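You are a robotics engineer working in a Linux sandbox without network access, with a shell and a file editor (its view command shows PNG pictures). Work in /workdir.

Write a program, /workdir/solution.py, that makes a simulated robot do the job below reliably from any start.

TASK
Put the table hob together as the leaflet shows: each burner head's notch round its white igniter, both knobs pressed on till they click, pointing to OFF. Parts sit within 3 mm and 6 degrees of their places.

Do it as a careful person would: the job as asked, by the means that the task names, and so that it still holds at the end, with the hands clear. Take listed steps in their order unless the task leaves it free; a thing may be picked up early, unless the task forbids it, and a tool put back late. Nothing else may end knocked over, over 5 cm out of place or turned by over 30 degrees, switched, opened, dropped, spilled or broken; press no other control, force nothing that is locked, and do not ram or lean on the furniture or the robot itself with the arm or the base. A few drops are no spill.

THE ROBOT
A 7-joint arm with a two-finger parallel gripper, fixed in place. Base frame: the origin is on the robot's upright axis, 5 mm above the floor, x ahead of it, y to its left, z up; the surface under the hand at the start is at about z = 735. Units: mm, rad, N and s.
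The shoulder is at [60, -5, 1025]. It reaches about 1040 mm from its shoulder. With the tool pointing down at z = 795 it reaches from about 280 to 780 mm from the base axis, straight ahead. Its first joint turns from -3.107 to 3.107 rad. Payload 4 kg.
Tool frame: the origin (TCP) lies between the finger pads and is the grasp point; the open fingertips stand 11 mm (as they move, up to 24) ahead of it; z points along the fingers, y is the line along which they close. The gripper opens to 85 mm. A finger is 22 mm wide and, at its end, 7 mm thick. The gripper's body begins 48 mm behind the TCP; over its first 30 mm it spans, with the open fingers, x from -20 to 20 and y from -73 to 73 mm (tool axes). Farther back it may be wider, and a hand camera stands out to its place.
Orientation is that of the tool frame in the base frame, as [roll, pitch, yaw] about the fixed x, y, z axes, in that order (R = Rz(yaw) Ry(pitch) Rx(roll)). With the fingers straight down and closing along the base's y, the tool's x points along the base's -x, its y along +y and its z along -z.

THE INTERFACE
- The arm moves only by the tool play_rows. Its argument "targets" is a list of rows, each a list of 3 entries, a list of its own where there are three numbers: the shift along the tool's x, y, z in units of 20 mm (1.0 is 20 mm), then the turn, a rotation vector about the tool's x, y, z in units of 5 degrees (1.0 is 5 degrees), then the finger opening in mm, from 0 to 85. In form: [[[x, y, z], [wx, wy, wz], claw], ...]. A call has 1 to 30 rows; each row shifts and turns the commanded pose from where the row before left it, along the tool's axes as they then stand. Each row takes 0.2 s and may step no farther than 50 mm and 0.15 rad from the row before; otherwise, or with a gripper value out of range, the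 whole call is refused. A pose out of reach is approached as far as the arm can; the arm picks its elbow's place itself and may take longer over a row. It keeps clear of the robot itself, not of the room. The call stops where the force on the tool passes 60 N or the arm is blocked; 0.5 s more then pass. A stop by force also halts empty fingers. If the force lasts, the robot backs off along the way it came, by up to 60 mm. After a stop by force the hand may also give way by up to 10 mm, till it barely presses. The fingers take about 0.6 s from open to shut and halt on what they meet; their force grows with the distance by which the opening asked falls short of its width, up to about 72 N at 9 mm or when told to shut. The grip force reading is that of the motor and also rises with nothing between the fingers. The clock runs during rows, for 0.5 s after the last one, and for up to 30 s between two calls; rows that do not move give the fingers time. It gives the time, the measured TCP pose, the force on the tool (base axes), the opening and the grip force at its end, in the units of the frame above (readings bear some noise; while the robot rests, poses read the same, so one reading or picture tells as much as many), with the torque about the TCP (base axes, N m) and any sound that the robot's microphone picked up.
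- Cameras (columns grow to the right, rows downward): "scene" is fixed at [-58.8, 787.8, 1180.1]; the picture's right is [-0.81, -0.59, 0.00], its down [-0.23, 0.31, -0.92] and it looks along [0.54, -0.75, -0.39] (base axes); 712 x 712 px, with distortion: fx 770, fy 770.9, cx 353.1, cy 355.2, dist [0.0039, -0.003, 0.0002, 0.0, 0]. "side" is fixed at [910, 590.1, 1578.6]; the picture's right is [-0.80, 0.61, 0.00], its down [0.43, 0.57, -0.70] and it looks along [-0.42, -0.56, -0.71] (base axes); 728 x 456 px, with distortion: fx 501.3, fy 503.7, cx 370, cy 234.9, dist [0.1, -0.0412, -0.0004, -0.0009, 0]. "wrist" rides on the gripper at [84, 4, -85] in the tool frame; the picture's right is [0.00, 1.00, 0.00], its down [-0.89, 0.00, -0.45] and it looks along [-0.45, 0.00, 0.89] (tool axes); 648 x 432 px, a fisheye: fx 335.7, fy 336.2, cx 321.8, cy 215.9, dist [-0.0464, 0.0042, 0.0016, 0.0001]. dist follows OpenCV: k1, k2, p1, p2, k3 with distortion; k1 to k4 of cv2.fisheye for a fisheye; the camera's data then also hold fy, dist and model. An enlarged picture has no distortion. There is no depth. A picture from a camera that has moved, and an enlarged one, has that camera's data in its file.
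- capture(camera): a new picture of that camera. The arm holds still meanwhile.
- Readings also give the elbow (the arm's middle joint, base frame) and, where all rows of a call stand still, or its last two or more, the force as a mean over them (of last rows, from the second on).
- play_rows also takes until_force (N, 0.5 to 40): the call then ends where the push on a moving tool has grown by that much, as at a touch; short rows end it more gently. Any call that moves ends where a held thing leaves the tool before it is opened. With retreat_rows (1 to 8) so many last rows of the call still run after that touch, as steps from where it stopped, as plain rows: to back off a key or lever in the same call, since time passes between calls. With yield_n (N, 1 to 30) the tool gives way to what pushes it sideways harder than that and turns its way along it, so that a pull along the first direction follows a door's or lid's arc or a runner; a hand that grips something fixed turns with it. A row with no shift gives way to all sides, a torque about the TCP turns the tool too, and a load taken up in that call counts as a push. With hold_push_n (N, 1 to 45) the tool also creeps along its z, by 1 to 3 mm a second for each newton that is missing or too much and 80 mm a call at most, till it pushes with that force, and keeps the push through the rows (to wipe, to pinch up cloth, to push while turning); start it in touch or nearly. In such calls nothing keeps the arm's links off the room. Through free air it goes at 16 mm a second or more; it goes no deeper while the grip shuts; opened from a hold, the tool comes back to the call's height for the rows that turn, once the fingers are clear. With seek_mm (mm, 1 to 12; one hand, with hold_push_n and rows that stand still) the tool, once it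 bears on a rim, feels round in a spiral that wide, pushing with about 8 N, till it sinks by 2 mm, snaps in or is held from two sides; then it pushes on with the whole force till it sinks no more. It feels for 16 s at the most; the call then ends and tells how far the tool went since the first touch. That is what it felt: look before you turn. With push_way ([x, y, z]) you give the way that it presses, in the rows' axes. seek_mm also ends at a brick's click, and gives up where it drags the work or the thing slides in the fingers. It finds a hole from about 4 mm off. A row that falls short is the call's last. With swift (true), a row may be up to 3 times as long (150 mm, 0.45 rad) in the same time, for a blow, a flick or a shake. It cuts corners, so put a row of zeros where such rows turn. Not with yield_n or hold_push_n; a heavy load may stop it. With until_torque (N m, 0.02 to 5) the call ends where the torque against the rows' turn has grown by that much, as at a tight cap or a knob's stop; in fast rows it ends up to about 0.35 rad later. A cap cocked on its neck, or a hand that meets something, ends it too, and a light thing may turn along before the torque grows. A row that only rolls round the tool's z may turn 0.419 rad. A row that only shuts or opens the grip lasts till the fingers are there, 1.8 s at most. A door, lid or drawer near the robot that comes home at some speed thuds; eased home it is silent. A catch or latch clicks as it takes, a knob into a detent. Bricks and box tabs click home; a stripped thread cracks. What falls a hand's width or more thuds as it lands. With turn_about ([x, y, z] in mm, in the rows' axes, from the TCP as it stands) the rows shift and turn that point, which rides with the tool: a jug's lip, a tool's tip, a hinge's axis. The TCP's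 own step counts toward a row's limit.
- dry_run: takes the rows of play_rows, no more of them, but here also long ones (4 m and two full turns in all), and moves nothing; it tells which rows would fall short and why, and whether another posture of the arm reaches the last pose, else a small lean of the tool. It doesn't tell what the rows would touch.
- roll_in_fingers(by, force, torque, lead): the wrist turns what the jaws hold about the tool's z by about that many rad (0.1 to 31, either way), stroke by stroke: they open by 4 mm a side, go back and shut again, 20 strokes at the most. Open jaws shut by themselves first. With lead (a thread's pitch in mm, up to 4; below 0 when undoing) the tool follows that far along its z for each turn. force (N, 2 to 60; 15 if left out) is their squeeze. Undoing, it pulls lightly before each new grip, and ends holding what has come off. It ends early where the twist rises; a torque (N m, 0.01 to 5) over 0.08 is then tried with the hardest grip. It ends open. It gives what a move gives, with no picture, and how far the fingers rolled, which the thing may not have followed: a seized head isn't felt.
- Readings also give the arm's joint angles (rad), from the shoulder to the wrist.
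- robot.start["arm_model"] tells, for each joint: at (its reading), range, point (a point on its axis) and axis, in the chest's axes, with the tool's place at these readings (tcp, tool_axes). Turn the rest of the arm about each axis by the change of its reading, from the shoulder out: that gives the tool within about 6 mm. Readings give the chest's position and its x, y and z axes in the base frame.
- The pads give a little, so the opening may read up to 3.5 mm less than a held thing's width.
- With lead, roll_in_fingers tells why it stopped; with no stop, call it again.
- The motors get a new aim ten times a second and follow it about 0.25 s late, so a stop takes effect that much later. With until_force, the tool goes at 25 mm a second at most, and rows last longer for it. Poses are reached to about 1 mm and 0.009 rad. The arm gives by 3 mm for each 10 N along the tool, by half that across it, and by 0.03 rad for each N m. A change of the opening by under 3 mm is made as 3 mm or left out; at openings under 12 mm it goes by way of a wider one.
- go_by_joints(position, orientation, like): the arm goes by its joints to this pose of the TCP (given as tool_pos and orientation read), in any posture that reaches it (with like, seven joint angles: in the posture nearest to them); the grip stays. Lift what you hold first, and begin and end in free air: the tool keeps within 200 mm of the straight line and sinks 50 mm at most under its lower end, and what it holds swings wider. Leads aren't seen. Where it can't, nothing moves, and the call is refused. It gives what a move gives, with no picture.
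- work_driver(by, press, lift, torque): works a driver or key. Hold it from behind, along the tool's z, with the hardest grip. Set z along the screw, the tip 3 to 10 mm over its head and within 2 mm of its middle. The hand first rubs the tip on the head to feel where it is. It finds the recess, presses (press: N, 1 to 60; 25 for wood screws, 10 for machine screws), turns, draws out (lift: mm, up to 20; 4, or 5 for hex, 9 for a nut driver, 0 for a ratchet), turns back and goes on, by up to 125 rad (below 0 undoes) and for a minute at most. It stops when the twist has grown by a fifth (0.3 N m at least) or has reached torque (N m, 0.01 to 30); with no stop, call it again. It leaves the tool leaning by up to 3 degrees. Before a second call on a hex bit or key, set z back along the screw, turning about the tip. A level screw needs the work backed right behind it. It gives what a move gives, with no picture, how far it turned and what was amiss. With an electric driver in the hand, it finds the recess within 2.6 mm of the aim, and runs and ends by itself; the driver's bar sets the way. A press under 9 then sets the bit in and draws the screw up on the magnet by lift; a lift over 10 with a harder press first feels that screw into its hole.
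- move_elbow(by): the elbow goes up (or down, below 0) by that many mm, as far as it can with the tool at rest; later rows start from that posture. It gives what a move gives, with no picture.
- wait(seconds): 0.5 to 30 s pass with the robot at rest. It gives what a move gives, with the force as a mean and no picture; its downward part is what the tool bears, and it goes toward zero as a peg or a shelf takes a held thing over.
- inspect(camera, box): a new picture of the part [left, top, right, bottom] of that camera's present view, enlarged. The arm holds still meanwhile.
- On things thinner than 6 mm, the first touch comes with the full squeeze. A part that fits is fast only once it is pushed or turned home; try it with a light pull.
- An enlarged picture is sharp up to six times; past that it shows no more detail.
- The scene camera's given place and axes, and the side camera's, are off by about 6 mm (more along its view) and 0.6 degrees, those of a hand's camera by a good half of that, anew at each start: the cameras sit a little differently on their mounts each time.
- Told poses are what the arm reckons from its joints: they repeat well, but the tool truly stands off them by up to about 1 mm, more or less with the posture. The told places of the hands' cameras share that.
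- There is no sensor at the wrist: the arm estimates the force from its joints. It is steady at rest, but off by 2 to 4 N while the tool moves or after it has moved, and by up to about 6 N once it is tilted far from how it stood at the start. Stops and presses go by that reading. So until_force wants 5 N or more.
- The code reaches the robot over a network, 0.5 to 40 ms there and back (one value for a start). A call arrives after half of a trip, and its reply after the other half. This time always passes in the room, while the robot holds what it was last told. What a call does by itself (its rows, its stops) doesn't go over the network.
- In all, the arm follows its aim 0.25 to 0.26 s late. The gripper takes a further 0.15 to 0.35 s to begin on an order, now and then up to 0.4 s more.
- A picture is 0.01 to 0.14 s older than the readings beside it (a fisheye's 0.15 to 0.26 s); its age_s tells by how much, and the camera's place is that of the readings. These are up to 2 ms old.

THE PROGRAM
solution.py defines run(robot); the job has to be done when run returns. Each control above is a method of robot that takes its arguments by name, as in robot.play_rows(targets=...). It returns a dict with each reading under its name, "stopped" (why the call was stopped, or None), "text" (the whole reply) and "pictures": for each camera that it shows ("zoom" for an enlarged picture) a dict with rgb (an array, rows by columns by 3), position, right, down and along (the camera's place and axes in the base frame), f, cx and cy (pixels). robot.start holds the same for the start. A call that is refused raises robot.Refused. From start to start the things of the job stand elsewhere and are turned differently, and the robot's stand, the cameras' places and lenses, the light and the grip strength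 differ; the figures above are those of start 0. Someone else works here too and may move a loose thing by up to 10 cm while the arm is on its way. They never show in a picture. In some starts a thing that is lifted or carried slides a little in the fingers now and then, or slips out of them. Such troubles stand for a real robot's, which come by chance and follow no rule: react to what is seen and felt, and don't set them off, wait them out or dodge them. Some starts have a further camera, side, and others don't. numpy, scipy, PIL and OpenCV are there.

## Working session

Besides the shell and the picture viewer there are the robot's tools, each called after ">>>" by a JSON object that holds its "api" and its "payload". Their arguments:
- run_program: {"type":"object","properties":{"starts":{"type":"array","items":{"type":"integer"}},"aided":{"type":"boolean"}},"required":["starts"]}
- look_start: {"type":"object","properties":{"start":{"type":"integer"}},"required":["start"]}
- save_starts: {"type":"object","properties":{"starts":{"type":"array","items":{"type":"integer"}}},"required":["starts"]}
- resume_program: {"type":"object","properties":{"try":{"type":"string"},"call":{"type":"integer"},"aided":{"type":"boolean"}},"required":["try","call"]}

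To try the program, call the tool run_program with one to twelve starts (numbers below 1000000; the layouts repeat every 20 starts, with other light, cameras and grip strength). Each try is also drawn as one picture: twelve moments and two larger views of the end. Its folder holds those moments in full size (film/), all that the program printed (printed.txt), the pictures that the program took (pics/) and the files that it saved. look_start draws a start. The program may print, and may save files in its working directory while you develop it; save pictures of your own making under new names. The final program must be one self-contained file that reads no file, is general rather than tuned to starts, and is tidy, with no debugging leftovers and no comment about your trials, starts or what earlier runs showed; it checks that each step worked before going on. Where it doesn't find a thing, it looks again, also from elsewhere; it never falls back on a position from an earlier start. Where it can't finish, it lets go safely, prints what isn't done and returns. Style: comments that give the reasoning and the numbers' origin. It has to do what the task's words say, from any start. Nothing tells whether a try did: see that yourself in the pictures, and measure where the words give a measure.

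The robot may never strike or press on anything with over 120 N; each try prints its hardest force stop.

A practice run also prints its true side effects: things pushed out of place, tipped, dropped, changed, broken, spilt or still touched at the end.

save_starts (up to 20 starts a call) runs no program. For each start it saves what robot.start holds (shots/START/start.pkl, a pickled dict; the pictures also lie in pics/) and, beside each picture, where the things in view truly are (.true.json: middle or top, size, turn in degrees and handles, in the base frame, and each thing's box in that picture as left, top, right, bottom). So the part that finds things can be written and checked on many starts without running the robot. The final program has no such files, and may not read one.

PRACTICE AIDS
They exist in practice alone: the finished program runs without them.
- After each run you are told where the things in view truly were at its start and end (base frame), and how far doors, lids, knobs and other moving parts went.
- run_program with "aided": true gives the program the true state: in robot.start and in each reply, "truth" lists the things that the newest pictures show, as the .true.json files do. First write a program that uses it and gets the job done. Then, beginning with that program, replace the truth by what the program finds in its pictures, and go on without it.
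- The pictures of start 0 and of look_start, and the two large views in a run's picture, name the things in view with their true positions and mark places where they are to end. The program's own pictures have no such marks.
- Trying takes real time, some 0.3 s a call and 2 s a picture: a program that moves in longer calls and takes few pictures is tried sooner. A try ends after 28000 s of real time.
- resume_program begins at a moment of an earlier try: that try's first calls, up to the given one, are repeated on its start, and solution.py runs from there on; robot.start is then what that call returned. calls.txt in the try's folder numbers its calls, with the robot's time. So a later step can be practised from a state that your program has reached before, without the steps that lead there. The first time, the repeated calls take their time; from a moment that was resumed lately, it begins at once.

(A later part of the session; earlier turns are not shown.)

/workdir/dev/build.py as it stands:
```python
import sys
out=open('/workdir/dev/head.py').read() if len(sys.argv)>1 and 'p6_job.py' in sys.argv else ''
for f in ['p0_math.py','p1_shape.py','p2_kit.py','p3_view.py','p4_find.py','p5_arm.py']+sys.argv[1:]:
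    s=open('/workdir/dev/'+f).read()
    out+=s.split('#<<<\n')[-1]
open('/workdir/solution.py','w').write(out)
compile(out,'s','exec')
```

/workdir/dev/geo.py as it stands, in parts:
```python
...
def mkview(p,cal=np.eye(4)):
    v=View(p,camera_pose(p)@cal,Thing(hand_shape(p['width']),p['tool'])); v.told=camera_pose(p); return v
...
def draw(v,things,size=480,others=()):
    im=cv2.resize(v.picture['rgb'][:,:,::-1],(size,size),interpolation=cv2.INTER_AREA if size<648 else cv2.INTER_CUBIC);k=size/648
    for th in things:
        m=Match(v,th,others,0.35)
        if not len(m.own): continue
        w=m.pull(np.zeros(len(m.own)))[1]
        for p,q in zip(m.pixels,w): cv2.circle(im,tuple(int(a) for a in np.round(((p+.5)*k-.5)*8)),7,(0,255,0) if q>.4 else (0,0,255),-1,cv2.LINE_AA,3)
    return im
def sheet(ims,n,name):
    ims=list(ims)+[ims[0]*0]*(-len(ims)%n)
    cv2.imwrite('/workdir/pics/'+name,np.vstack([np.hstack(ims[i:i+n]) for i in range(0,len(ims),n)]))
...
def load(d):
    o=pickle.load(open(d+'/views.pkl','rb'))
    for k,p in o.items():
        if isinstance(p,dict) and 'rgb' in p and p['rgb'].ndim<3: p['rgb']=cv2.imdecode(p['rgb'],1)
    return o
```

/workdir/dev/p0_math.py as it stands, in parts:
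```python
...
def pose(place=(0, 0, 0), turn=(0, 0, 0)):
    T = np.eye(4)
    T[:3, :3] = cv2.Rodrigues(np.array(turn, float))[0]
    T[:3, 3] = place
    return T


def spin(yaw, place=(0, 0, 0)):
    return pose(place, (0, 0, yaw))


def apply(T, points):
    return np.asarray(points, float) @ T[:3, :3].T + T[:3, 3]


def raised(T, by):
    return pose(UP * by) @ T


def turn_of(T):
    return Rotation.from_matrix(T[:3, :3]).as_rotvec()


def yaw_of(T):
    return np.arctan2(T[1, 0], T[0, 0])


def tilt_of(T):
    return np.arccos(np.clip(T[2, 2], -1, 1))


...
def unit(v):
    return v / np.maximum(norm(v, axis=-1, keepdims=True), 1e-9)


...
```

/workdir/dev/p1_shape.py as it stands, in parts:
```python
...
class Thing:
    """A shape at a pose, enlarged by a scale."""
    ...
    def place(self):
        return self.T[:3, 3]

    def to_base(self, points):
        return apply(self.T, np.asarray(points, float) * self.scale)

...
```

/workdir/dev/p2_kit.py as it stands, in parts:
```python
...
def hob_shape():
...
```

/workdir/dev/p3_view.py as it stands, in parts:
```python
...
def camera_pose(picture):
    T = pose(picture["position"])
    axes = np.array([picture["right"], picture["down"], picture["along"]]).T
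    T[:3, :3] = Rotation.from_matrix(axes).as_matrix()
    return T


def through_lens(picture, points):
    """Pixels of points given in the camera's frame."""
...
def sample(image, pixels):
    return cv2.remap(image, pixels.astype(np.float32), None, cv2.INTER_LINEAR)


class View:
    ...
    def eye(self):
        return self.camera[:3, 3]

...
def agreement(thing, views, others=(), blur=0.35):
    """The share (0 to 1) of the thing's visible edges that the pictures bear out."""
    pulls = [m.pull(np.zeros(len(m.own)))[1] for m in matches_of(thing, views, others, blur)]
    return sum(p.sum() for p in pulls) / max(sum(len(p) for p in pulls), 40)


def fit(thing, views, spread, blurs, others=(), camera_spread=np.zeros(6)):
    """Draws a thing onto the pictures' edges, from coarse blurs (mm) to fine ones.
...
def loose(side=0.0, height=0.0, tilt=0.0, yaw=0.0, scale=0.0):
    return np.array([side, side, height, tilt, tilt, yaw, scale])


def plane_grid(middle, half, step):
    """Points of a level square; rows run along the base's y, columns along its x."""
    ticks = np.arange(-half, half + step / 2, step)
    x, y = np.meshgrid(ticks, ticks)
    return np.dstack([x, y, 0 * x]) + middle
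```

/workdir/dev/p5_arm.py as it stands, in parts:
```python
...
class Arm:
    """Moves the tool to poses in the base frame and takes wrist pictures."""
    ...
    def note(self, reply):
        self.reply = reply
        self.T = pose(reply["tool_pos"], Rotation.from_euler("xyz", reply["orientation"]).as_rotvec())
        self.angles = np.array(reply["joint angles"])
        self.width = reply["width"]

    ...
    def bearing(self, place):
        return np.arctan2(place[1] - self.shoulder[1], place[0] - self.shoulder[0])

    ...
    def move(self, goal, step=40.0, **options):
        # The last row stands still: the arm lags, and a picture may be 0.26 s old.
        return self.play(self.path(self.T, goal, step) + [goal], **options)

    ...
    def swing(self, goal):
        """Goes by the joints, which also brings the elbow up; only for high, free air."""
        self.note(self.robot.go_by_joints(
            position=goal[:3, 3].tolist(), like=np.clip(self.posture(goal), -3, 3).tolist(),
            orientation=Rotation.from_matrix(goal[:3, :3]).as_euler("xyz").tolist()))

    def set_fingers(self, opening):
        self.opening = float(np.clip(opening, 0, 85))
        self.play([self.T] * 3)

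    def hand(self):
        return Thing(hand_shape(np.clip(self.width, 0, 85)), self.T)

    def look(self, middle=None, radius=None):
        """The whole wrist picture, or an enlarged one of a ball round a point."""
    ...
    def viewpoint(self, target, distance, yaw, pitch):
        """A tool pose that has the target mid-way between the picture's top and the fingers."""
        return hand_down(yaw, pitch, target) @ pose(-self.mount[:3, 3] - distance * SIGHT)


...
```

View /workdir/pics/o.jpg

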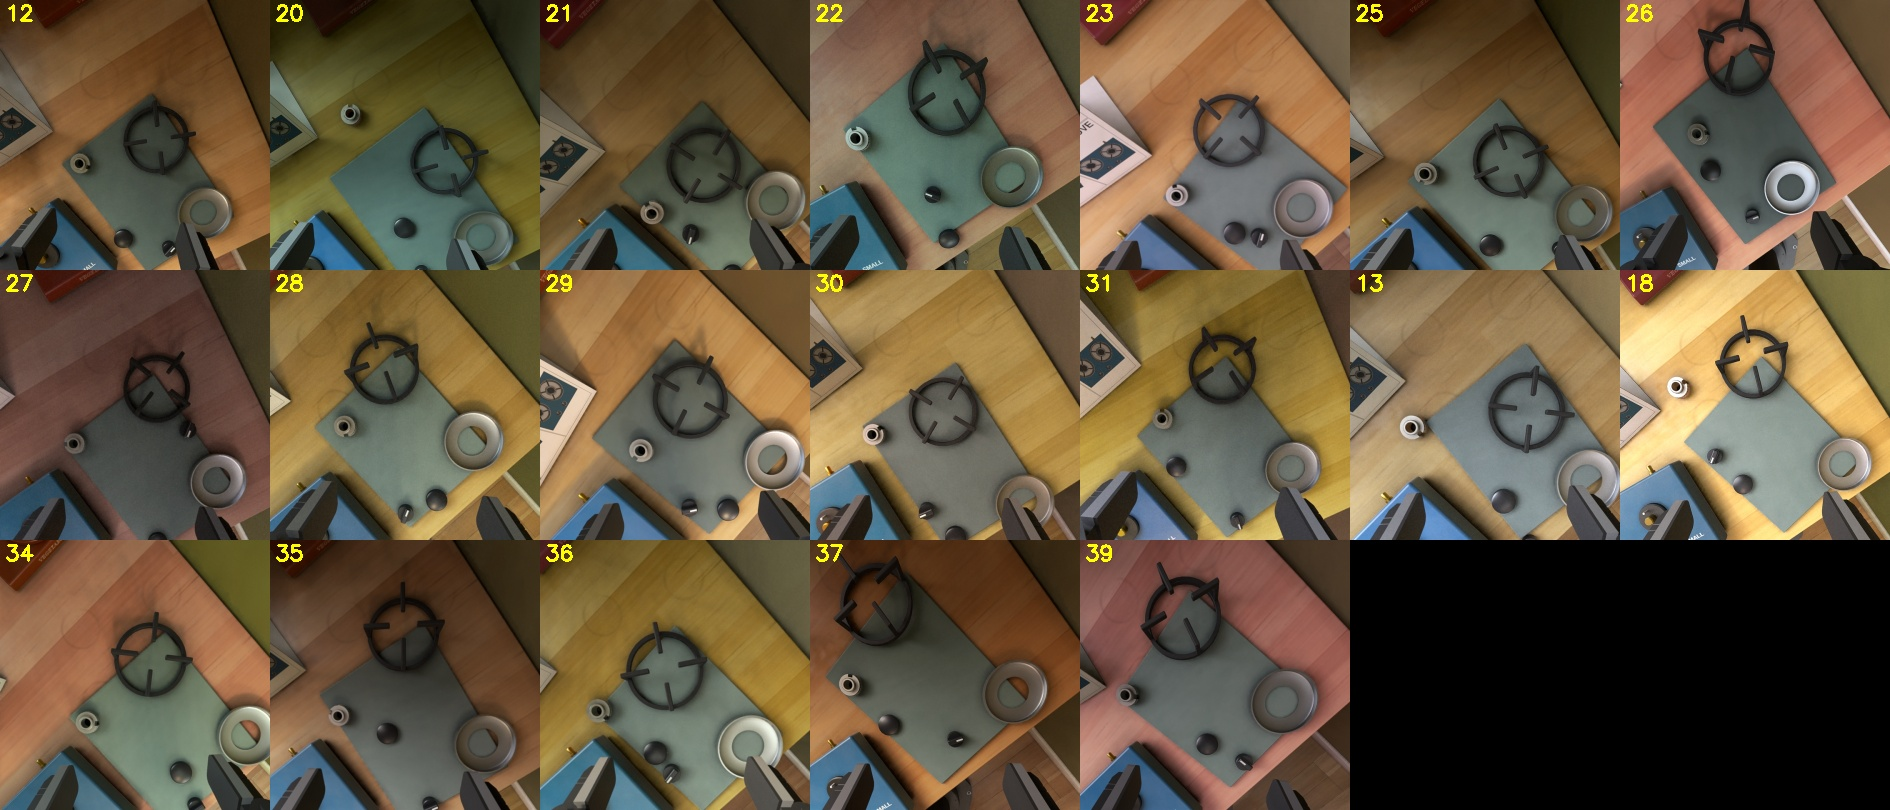

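View /workdir/pics/l.jpg

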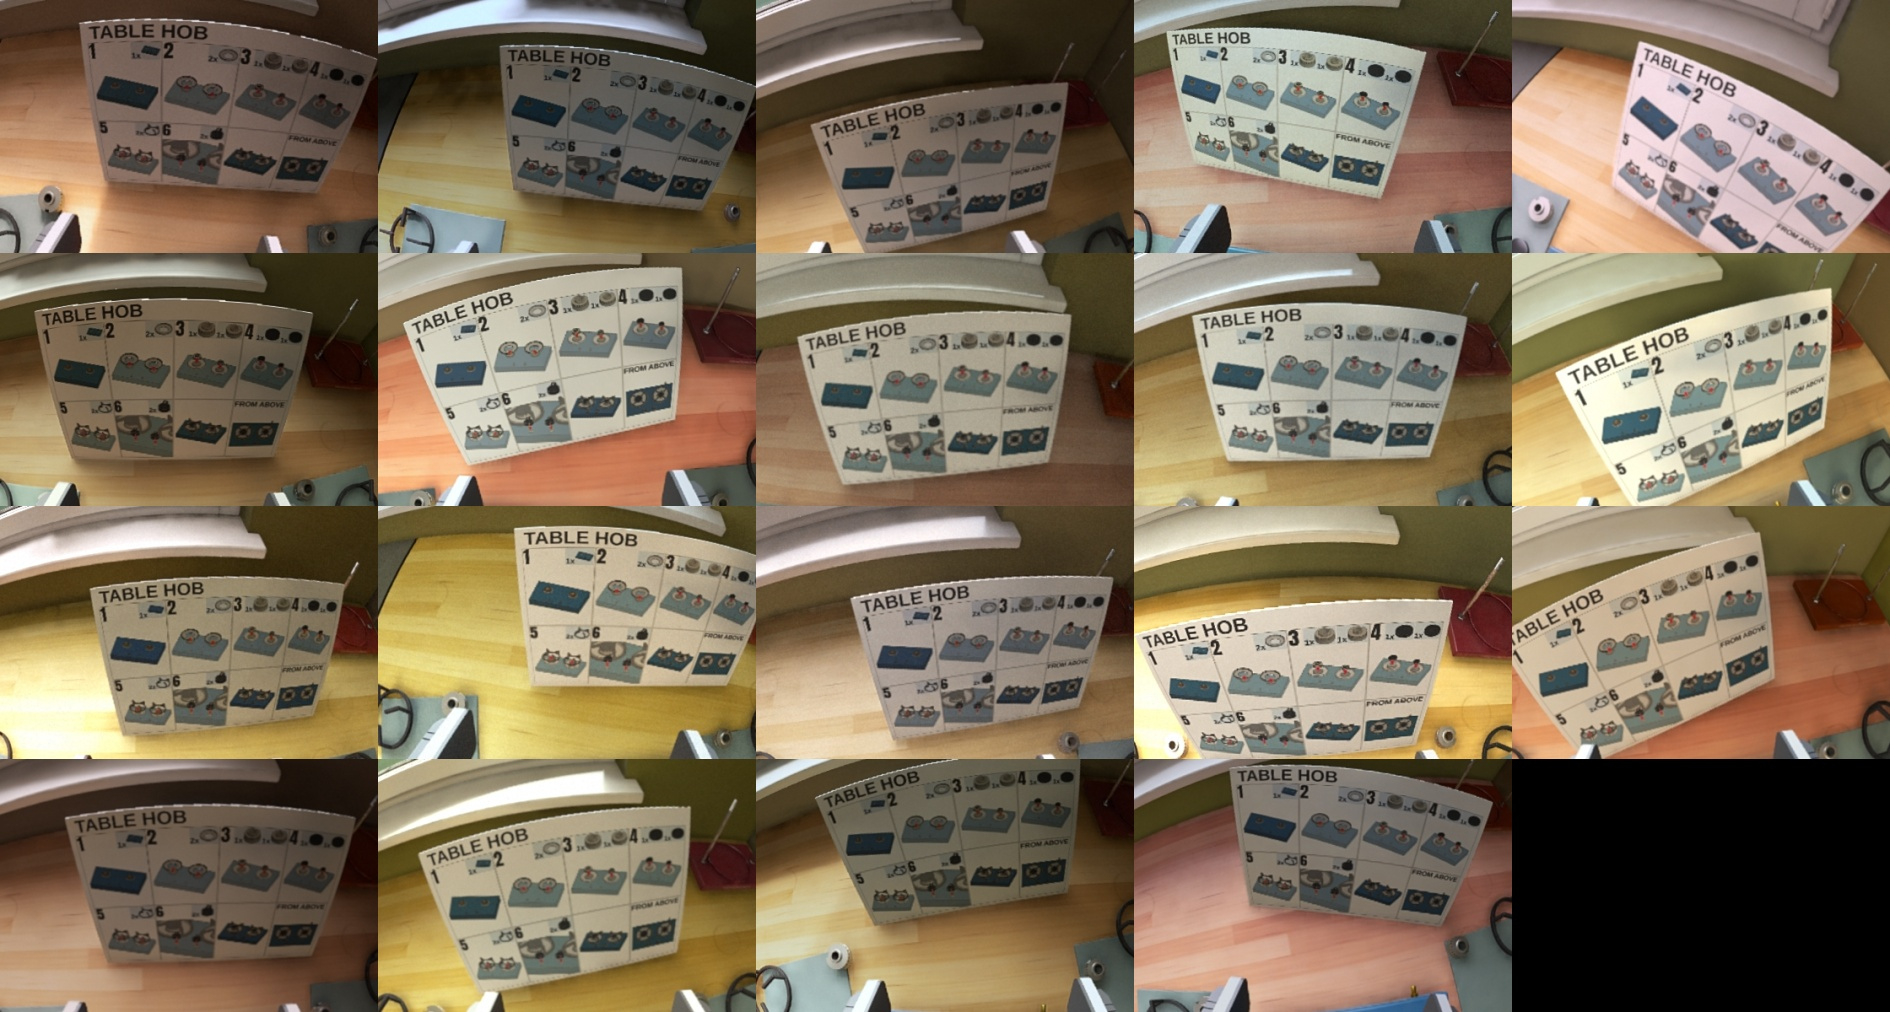

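```bash
cd /workdir/dev; cat > p4_find.py <<'E'
from p3_view import *
#<<<


# ---------------------------------------------------------------------------
# Finding things
# ---------------------------------------------------------------------------

def blue_patch(picture, camera, height):
    """Middle, yaw and length of the largest blue patch on a level plane, or None."""
    step = 4.0
    grid = plane_grid((300, 0, height), 800, step)
    seen = apply(inv(camera), grid)
    rgb = sample(cv2.GaussianBlur(picture["rgb"], (0, 0), 1.5), through_lens(picture, seen))
    red, _, blue = np.moveaxis(rgb.astype(float), -1, 0)
    blueness = (blue - red) / (blue + red + 30) * (unit(seen)[..., 2] > 0.4)
    # The boards may look bluish too, but never half as much as the hob's enamel.
    mask = (blueness > max(0.13, 0.55 * cv2.blur(blueness, (15, 15)).max())).astype(np.uint8)
    mask = cv2.morphologyEx(mask, cv2.MORPH_OPEN, np.ones((5, 5), np.uint8))
    outlines = cv2.findContours(mask, cv2.RETR_EXTERNAL, cv2.CHAIN_APPROX_SIMPLE)[0]
    outline = max(outlines, key=cv2.contourArea, default=None)
    if outline is None or cv2.contourArea(outline) * step ** 2 < 0.2 * 360 * 220:
        return None
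    middle, sides, degrees = cv2.minAreaRect(outline)
    yaw = np.radians(degrees + 90 * (sides[0] < sides[1]))
    return grid[0, 0] + step * np.append(middle, 0), yaw, step * (max(sides) + 1)


def find_hob(view, height):
    """The hob in one view from above, taking its top to lie at this height; or None."""
    patch = blue_patch(view.picture, view.camera, height)
    if patch is None:
        return None
    middle, yaw, length = patch
    # The burners lie 28 mm behind the top's middle. Glare may shorten the patch.
    guesses = [Thing(HOB, spin(yaw + flip, middle) @ pose((0, 28 * scale, 0)), scale)
               for flip in (0, np.pi) for scale in (np.clip(length / 360, 0.85, 1.15), 1.0)]
    fits = [fit(guess, [view], loose(20, 0, 0, 0.1, 0.06), (12, 8, 5, 3, 2, 1, 0.5)) for guess in guesses]
    return max(fits, key=lambda hob: agreement(hob, [view]))


def calibrate(hob, views):
    """Fits the hob and the camera's true seat together to views from several sides.

    The seat is told to be off by some 3 mm and 0.3 degrees (0.006 rad).
    """
    levels = [Thing(HOB, raised(hob.T, by), hob.scale * (1 - by / (views[0].eye[2] - hob.place[2])))
              for by in range(-30, 31, 6)]
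    hob = max(levels, key=lambda level: agreement(level, views, blur=4))
    return fit(hob, views, loose(5, 10, 0.003, 0.02, 0.03), (6, 4, 3, 2, 1.4, 1, 0.7, 0.5, 0.3),
               camera_spread=np.repeat([3.5, 0.006], 3))
E
cat >> p2_kit.py <<'E'


HOB = hob_shape()
E
cat > t1.py <<'E'
from geo import *
from p4_find import *
import time
res={};ims=[]
for d in sorted(glob.glob('../runs/00[567]_*')):
    o=load(d); t=[t for t in o['truth'] if t['name']=='table hob'][0]; t0=time.time()
    n=int(d[-2:])%20; st=pickle.load(open(f'../shots/{n}/start.pkl','rb'))
    e=[]
    for c in('scene','wrist'):
        b=blue_patch(st['pictures'][c],camera_pose(st['pictures'][c]),795); e.append(-1 if b is None else int(norm(b[0][:2]-t['centre'][:2])))
    V=[mkview(o[f'hob{k}']) for k in range(5)]
    h=find_hob(mkview(o['top']),795); a0=agreement(h,[mkview(o['top'])])
    h=calibrate(h,V); cal=inv(V[0].told)@V[0].camera
    print(d[-2:],e,f'{a0:.2f}',h.to_base((0,-18,-58))-[*t['centre'][:2],t['foot_top_z'][0]],f"{h.scale*360-t['size'][0]:.1f} {np.degrees(yaw_of(h.T))-t['yaw']:.1f} {np.degrees(tilt_of(h.T)):.2f}",cal[:3,3],turn_of(cal)*1000,np.array([agreement(h,[v]) for v in V]),f'{time.time()-t0:.1f}s')
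    res[d]=(h.T,h.scale,cal)
pickle.dump(res,open('/tmp/cal.pkl','wb'))
E
python3 t1.py
```

```text
24 [24, 10] 0.54 [-0.28 -0.79 -1.7 ] 1.3 0.4 0.07 [ 0.16 -1.86  6.75] [-5.77  7.44 -0.87] [0.58 0.65 0.52 0.55 0.61] 0.9s
12 [32, 15] 0.55 [-0.38  0.61  0.18] -2.5 0.3 0.10 [ 2.12  1.98 -1.92] [ 3.67  3.25 -6.02] [0.57 0.55 0.57 0.37 0.61] 0.9s
20 [62, 16] 0.58 [ 0.4  -0.62  0.37] -1.4 -0.5 0.11 [3.14 0.29 3.53] [ 1.31 -2.21  0.4 ] [0.59 0.57 0.64 0.64 0.7 ] 0.9s
21 [47, 14] 0.56 [-0.41 -0.5   0.88] -2.5 0.7 0.04 [ 2.49 -1.94 -0.12] [-2.2   4.09 -4.27] [0.59 0.59 0.56 0.36 0.57] 0.9s
22 [23, 12] 0.60 [-0.62 -0.07 -0.69] -3.8 0.5 0.19 [-0.03 -3.09 12.16] [ 4.32  3.52 -3.06] [0.6  0.64 0.64 0.53 0.65] 0.9s
23 [13, 13] 0.61 [ 1.24  0.02 -1.6 ] -2.4 -0.3 0.30 [-0.73 -5.23 10.09] [-2.76  5.03  0.9 ] [0.66 0.62 0.66 0.64 0.68] 0.9s
25 [31, 13] 0.57 [-0.26  0.33  0.99] -2.3 0.3 0.15 [-1.   -4.38  5.85] [-1.34 -2.08 -4.87] [0.6  0.63 0.64 0.54 0.67] 0.9s
26 [17, -1] 0.64 [-0.18 -0.55  1.31] -2.7 -0.8 0.18 [ 1.73 -2.14  0.02] [ 1.41 -7.47  8.07] [0.7  0.51 0.51 0.59 0.55] 0.9s
27 [5, 10] 0.59 [ 0.14  0.31 -0.66] -2.1 -0.1 0.27 [-0.35 -5.26 -1.47] [ 1.88  1.95 -1.16] [0.6  0.53 0.57 0.6  0.6 ] 0.9s
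28 [135, 14] 0.61 [0.81 0.07 0.38] -1.2 -0.1 0.24 [-0.1   0.17  1.13] [ 3.51 -3.36 -0.29] [0.63 0.54 0.63 0.59 0.61] 0.9s
29 [7, 12] 0.62 [ 0.81 -0.22  0.14] -0.6 -0.2 0.26 [ 1.84 -1.08  4.51] [7.02 4.81 9.17] [0.64 0.62 0.64 0.53 0.66] 0.9s
30 [24, 16] 0.61 [-0.08  0.08  1.08] -2.3 0.5 0.31 [ 0.47 -0.44  0.46] [6.51 1.79 7.37] [0.63 0.58 0.59 0.62 0.69] 0.9s
31 [55, 10] 0.62 [-0.23 -0.57  1.03] -2.1 -0.5 0.19 [-2.47  3.84  8.41] [ 1.62 -0.65 -4.91] [0.64 0.57 0.36 0.6  0.59] 0.9s
13 [14, 13] 0.56 [-0.09 -0.4  -0.01] -2.3 -0.6 0.26 [-1.98  0.42 -0.64] [-1.55 -4.61  1.04] [0.64 0.59 0.62 0.63 0.68] 0.9s
18 [35, 13] 0.66 [-0.1  -0.28 -0.38] -2.4 0.3 0.17 [ 0.23 -3.47  3.74] [ 0.37 -5.85 -3.45] [0.68 0.64 0.61 0.59 0.64] 0.8s
34 [41, 12] 0.61 [ 0.57  0.2  -0.35] -2.2 0.1 0.30 [-0.23 -2.8  -2.58] [0.45 0.01 1.67] [0.63 0.6  0.57 0.63 0.61] 0.8s
35 [45, 55] 0.57 [ 0.26 -1.9   1.12] -2.3 -0.2 0.17 [ 3.54 -1.7   6.49] [ 2.6  -6.66  7.51] [0.57 0.46 0.55 0.6  0.52] 0.8s
36 [66, 8] 0.57 [ 0.88 -0.96  0.67] -2.7 -0.1 0.15 [ 0.15 -0.67 -0.88] [-4.68  7.11  2.14] [0.63 0.58 0.37 0.61 0.6 ] 0.8s
37 [35, 13] 0.57 [-0.23  0.25  0.81] -2.6 -0.2 0.24 [-3.37 -1.28  6.73] [3.86 2.04 5.91] [0.59 0.6  0.6  0.53 0.6 ] 0.8s
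39 [20, 11] 0.59 [-0.15 -0.8  -0.32] -2.5 -0.6 0.25 [-1.23 -6.5   5.06] [ 2.04 -3.51  1.93] [0.69 0.62 0.67 0.67 0.71] 0.8s
```

```bash
cd /workdir/dev; cat > t2.py <<'E'
from geo import *
from p4_find import *
res=pickle.load(open('/tmp/cal.pkl','rb'))
for d in [x for x in res if x[-2:] in('36','22','31','26')]:
    o=load(d); T,s,cal=res[d]; t=[t for t in o['truth'] if t['name']=='table hob'][0]
    V=[mkview(o[f'hob{k}'],cal) for k in range(5)]; h=Thing(HOB,T,s)
    print(d,[round(v.picture['age_s'],2) for v in V])
    for v in V:
        g=fit(h,[v],loose(2,2,.01,.01,0),(1,.7,.5,.3,.3)); D=inv(h.T)@g.T
        print('  ',D[:3,3],turn_of(D)*1000,round(agreement(g,[v]),2), (inv(v.hand.T)@v.told)[:3,3], turn_of(inv(v.hand.T)@v.told)*1000)
    if d[-2:]=='36': sheet([draw(V[k],[h],900) for k in (1,2)],2,'o.jpg')
E
python3 t2.py
```

```text
../runs/006_start22 [0.19, 0.16, 0.18, 0.18, 0.18]
   [-0.02 -0.05  0.49] [-4.33 -1.09 -0.13] 0.62 [ 76.77   4.01 -83.58] [-395.18 -429.62 1464.32]
   [ 0.05  0.01 -0.07] [ 2.89  0.57 -0.56] 0.65 [ 76.33   3.99 -83.44] [-397.61 -428.47 1465.56]
   [ 0.06 -0.14 -0.07] [-2.98  1.46 -0.61] 0.66 [ 76.56   4.   -83.56] [-394.2  -427.03 1465.07]
   [0.06 0.45 0.73] [4.21 0.86 1.6 ] 0.66 [ 76.51   4.27 -83.74] [-396.29 -428.37 1464.99]
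   [-0.19 -0.1  -0.45] [-3.13  0.57  2.02] 0.68 [ 76.55   3.74 -83.44] [-397.84 -426.65 1464.41]
../runs/006_start26 [0.18, 0.18, 0.17, 0.15, 0.17]
   [-0.16  0.08  0.05] [-2.74 -0.43 -0.03] 0.72 [ 75.71   3.42 -86.55] [-366.89 -393.36 1575.2 ]
   [-0.42 -0.32 -0.47] [-2.38 -5.18  1.46] 0.63 [ 75.8    3.47 -86.69] [-368.19 -392.12 1575.81]
   [0.28 0.05 0.73] [ 0.57 -1.45  1.41] 0.7 [ 76.06   3.09 -86.75] [-370.24 -394.68 1574.83]
   [-0.17  0.33  0.06] [ 4.59 -3.7   1.85] 0.69 [ 75.9    3.64 -87.06] [-366.58 -393.48 1575.4 ]
   [-0.14 -0.44 -0.67] [-6.33  0.38  2.28] 0.65 [ 75.86   3.4  -86.8 ] [-366.29 -394.51 1574.03]
../runs/006_start31 [0.23, 0.24, 0.24, 0.23, 0.23]
   [-0.06  0.09  0.07] [-2.43  0.53 -0.69] 0.65 [ 75.36   0.01 -83.28] [-326.07 -370.1  1458.62]
   [ 0.04 -0.09  0.02] [-4.81  5.8   0.02] 0.6 [ 75.16   0.2  -82.93] [-326.73 -371.13 1458.58]
   [ 1.05  0.36 -0.16] [-2.97 -2.83 -0.33] 0.65 [ 75.15  -0.07 -83.14] [-325.13 -373.58 1456.88]
   [-0.22  0.14  0.09] [ 2.96 -2.21  0.78] 0.63 [ 75.21  -0.1  -83.01] [-325.57 -372.93 1459.15]
   [-0.09 -0.19 -0.61] [-7.25 -0.69  1.25] 0.65 [ 75.49   0.06 -83.12] [-325.58 -372.02 1458.35]
../runs/007_start36 [0.17, 0.17, 0.16, 0.17, 0.17]
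   [ 0.01 -0.21  0.66] [ 3.73  0.15 -0.34] 0.65 [ 77.61  -4.3  -87.16] [-317.07 -323.14 1559.11]
   [0.19 0.05 0.28] [-8.5  -2.15 -1.  ] 0.65 [ 77.48  -4.2  -87.16] [-316.66 -322.87 1559.16]
   [-1.7  -0.19  0.64] [ 4.41 -1.62 -1.21] 0.63 [ 77.79  -4.13 -87.4 ] [-316.   -327.03 1559.71]
   [-0.17  0.08  0.29] [11.18 -5.13  1.35] 0.63 [ 77.41  -4.28 -86.97] [-317.27 -323.82 1561.22]
   [-0.06  0.4  -0.16] [ 5.53 -0.71 -2.18] 0.63 [ 77.33  -4.35 -87.13] [-312.32 -324.39 1560.36]
```

View /workdir/pics/o.jpg

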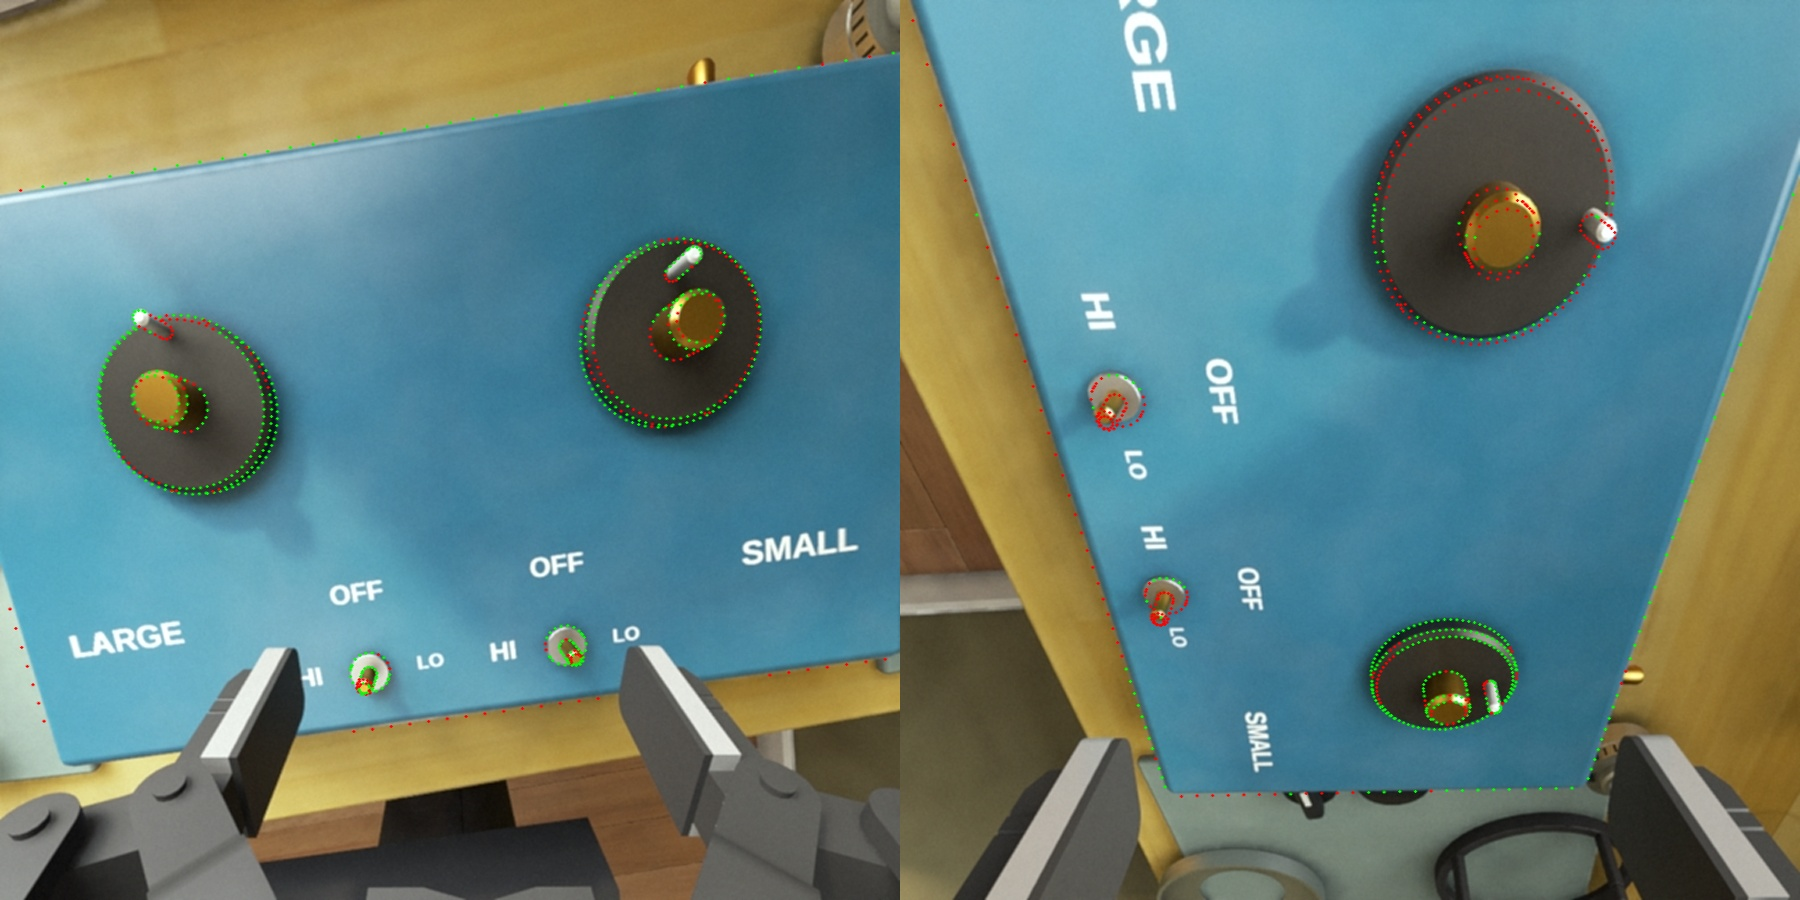

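```bash
cd /workdir/dev; cat > probe.py <<'E'
#<<<
def run(robot):
    import pickle,time
    np.set_printoptions(suppress=True,precision=2,linewidth=200)
    a=Arm(robot); out={}
    hob=robot.start['truth'][0]; s=hob['size'][0]/360; z0=hob['foot_top_z'][0]
    H=spin(np.radians(hob['yaw']),[*hob['centre'][:2],z0+58*s])@pose((0,18*s,0))
    def snap(name,P=None,rad=None):
        v=a.look(P,rad); p=dict(v.picture); p.update(tool=a.T.copy(),width=a.width,q=a.angles); out[name]=p; return v
    c=apply(H,(0,-40*s,0)); az=a.bearing(c)
    G=a.viewpoint(c,400,az,0.2); a.swing(G)
    def e(T,G): return np.r_[T[:3,3]-G[:3,3],turn_of(T@inv(G))*1000].round(1)
    for k,(dy,pitch,d) in enumerate([(0,.2,380),(0,0.25,190),(1.7,-0.3,260),(0,-0.2,220),(-1.7,-0.3,260)]):
        G=a.viewpoint(c,d,az+dy,pitch); a.move(G); print(k,e(a.T,G),a.reply['time_s'])
        for j in range(3):
            v=snap(f'hob{k}_{j}',c,140 if k else 200); print('   pic',e(v.camera@inv(a.told_mount),G))
            a.note(robot.wait(seconds=0.5)); print('   read',e(a.T,G))
    for w in (85,50,20,0):
        a.set_fingers(w); a.note(robot.wait(seconds=1)); snap(f'f{w}',apply(a.T,(0,0,5)),60); print(w,a.width,a.reply['finger_force'])
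    pickle.dump(out,open('views.pkl','wb'))
E
python3 build.py probe.py
```

```text
(no output)
```

>>> {"api": "run_program", "payload": {"starts": [36], "aided": true}}

```text
start 36: the program ran to its end; ended at 51 s after 48 calls; force stops 0; side effects: none; picture: runs/008_start36/film.png
truly, at the start (base frame, mm): table hob middle [456.0, -58.0, 786.0], turned -91.0 degrees; drip dish middle [417.0, 375.0, 759.0], turned 78.0 degrees; large burner head middle [613.0, 249.0, 765.0], turned -50.0 degrees; large burner cap middle [461.0, 224.0, 757.0], turned 85.0 degrees; pan support middle [598.0, 400.0, 778.0], turned 4.0 degrees; drip dish middle [337.0, -459.0, 759.0], turned -57.0 degrees; small burner head middle [598.0, -283.0, 765.0], turned 97.0 degrees; small burner cap middle [457.0, -305.0, 757.0], turned -35.0 degrees; pan support middle [567.0, -432.0, 781.0], turned 14.0 degrees; hob knob middle [323.0, 238.0, 764.0], turned -77.0 degrees; hob knob middle [402.0, -302.0, 764.0], turned 11.0 degrees; parts board middle [460.0, 285.0, 746.0], turned -92.0 degrees
truly, at the end (base frame, mm): table hob middle [456.0, -58.0, 786.0], turned -91.0 degrees; drip dish middle [417.0, 375.0, 759.0], turned 78.0 degrees; large burner head middle [613.0, 249.0, 765.0], turned -50.0 degrees; large burner cap middle [461.0, 224.0, 757.0], turned 85.0 degrees; pan support middle [598.0, 400.0, 778.0], turned 4.0 degrees; drip dish middle [337.0, -459.0, 759.0], turned -57.0 degrees; small burner head middle [598.0, -283.0, 765.0], turned 97.0 degrees; small burner cap middle [457.0, -305.0, 757.0], turned -35.0 degrees; pan support middle [567.0, -432.0, 781.0], turned 14.0 degrees; hob knob middle [323.0, 238.0, 764.0], turned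 -77.0 degrees; hob knob middle [402.0, -302.0, 764.0], turned 11.0 degrees; parts board middle [455.0, -400.0, 746.0], turned -86.0 degrees; table hob leaflet middle [788.0, -49.0, 874.0], turned -83.0 degrees; parts board middle [460.0, 285.0, 746.0], turned -92.0 degrees
0 [-0.2 -0.5 -0.5 -1.1  3.2  1.1] 9.0
   pic [-0.1 -1.  -0.5 -2.6  3.9  1.1]
   read [-0.2 -0.4 -0.3 -1.4  1.2  1.1]
   pic [-0.2 -0.9 -0.3 -2.7  3.4  1.2]
   read [-0.2 -0.4 -0.4 -1.4  1.2  1.1]
   pic [-0.1 -0.9 -0.3 -2.7  3.5  1.2]
   read [-0.2 -0.4 -0.4 -1.4  1.2  1.1]
1 [ 0.6  0.9  0.1  4.4 -0.7  0.6] 14.1
   pic [0.6 0.6 0.2 2.7 0.6 1.5]
   read [ 0.7  0.9  0.2  4.2 -1.7  0.6]
   pic [0.7 0.5 0.2 2.3 0.3 1.9]
   read [ 0.7  0.9  0.1  4.2 -1.7  0.6]
   pic [0.7 0.5 0.2 2.3 0.4 1.9]
   read [ 0.7  0.9  0.2  4.2 -1.7  0.6]
2 [ 0.4  0.7 -0.3 -2.   0.6 -1.8] 21.5
   pic [ 0.6  0.3  0.1 -4.5  1.  -0.8]
   read [ 0.3  0.4 -0.3 -2.   0.6 -3.8]
   pic [ 0.5 -0.   0.1 -4.2  0.8 -2.4]
   read [ 0.3  0.4 -0.4 -2.   0.6 -3.8]
   pic [ 0.5 -0.   0.1 -4.2  0.9 -2.4]
   read [ 0.3  0.4 -0.3 -2.   0.6 -3.8]
3 [-0.  -0.1  0.4  3.6  0.5  2.7] 28.2
   pic [-0.3 -0.5  0.5  3.5  0.7  2.5]
   read [-0.5 -0.6  0.3  3.6  0.5  2.7]
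   pic [-0.6 -1.1  0.5  3.3  1.   4. ]
   read [-0.5 -0.6  0.3  3.6  0.5  2.7]
   pic [-0.6 -1.1  0.5  3.3  1.1  4. ]
   read [-0.5 -0.6  0.3  3.6  0.5  2.7]
4 [ 0.1  0.7  0.5 -9.6 -0.8  2.4] 34.8
   pic [-0.3  1.   0.4 -9.3 -1.8  2.9]
   read [ 0.1  0.7  0.4 -9.6 -0.8  4.4]
   pic [-0.2  1.   0.2 -9.2 -1.3  4.2]
   read [ 0.1  0.6  0.4 -9.6 -0.8  4.4]
   pic [-0.2  1.   0.3 -9.3 -1.5  4.1]
   read [ 0.1  0.6  0.4 -9.6 -0.8  4.4]
85 85.1 0.0
50 49.9 0.0
20 20.0 0.0
0 0.0 29.2
```

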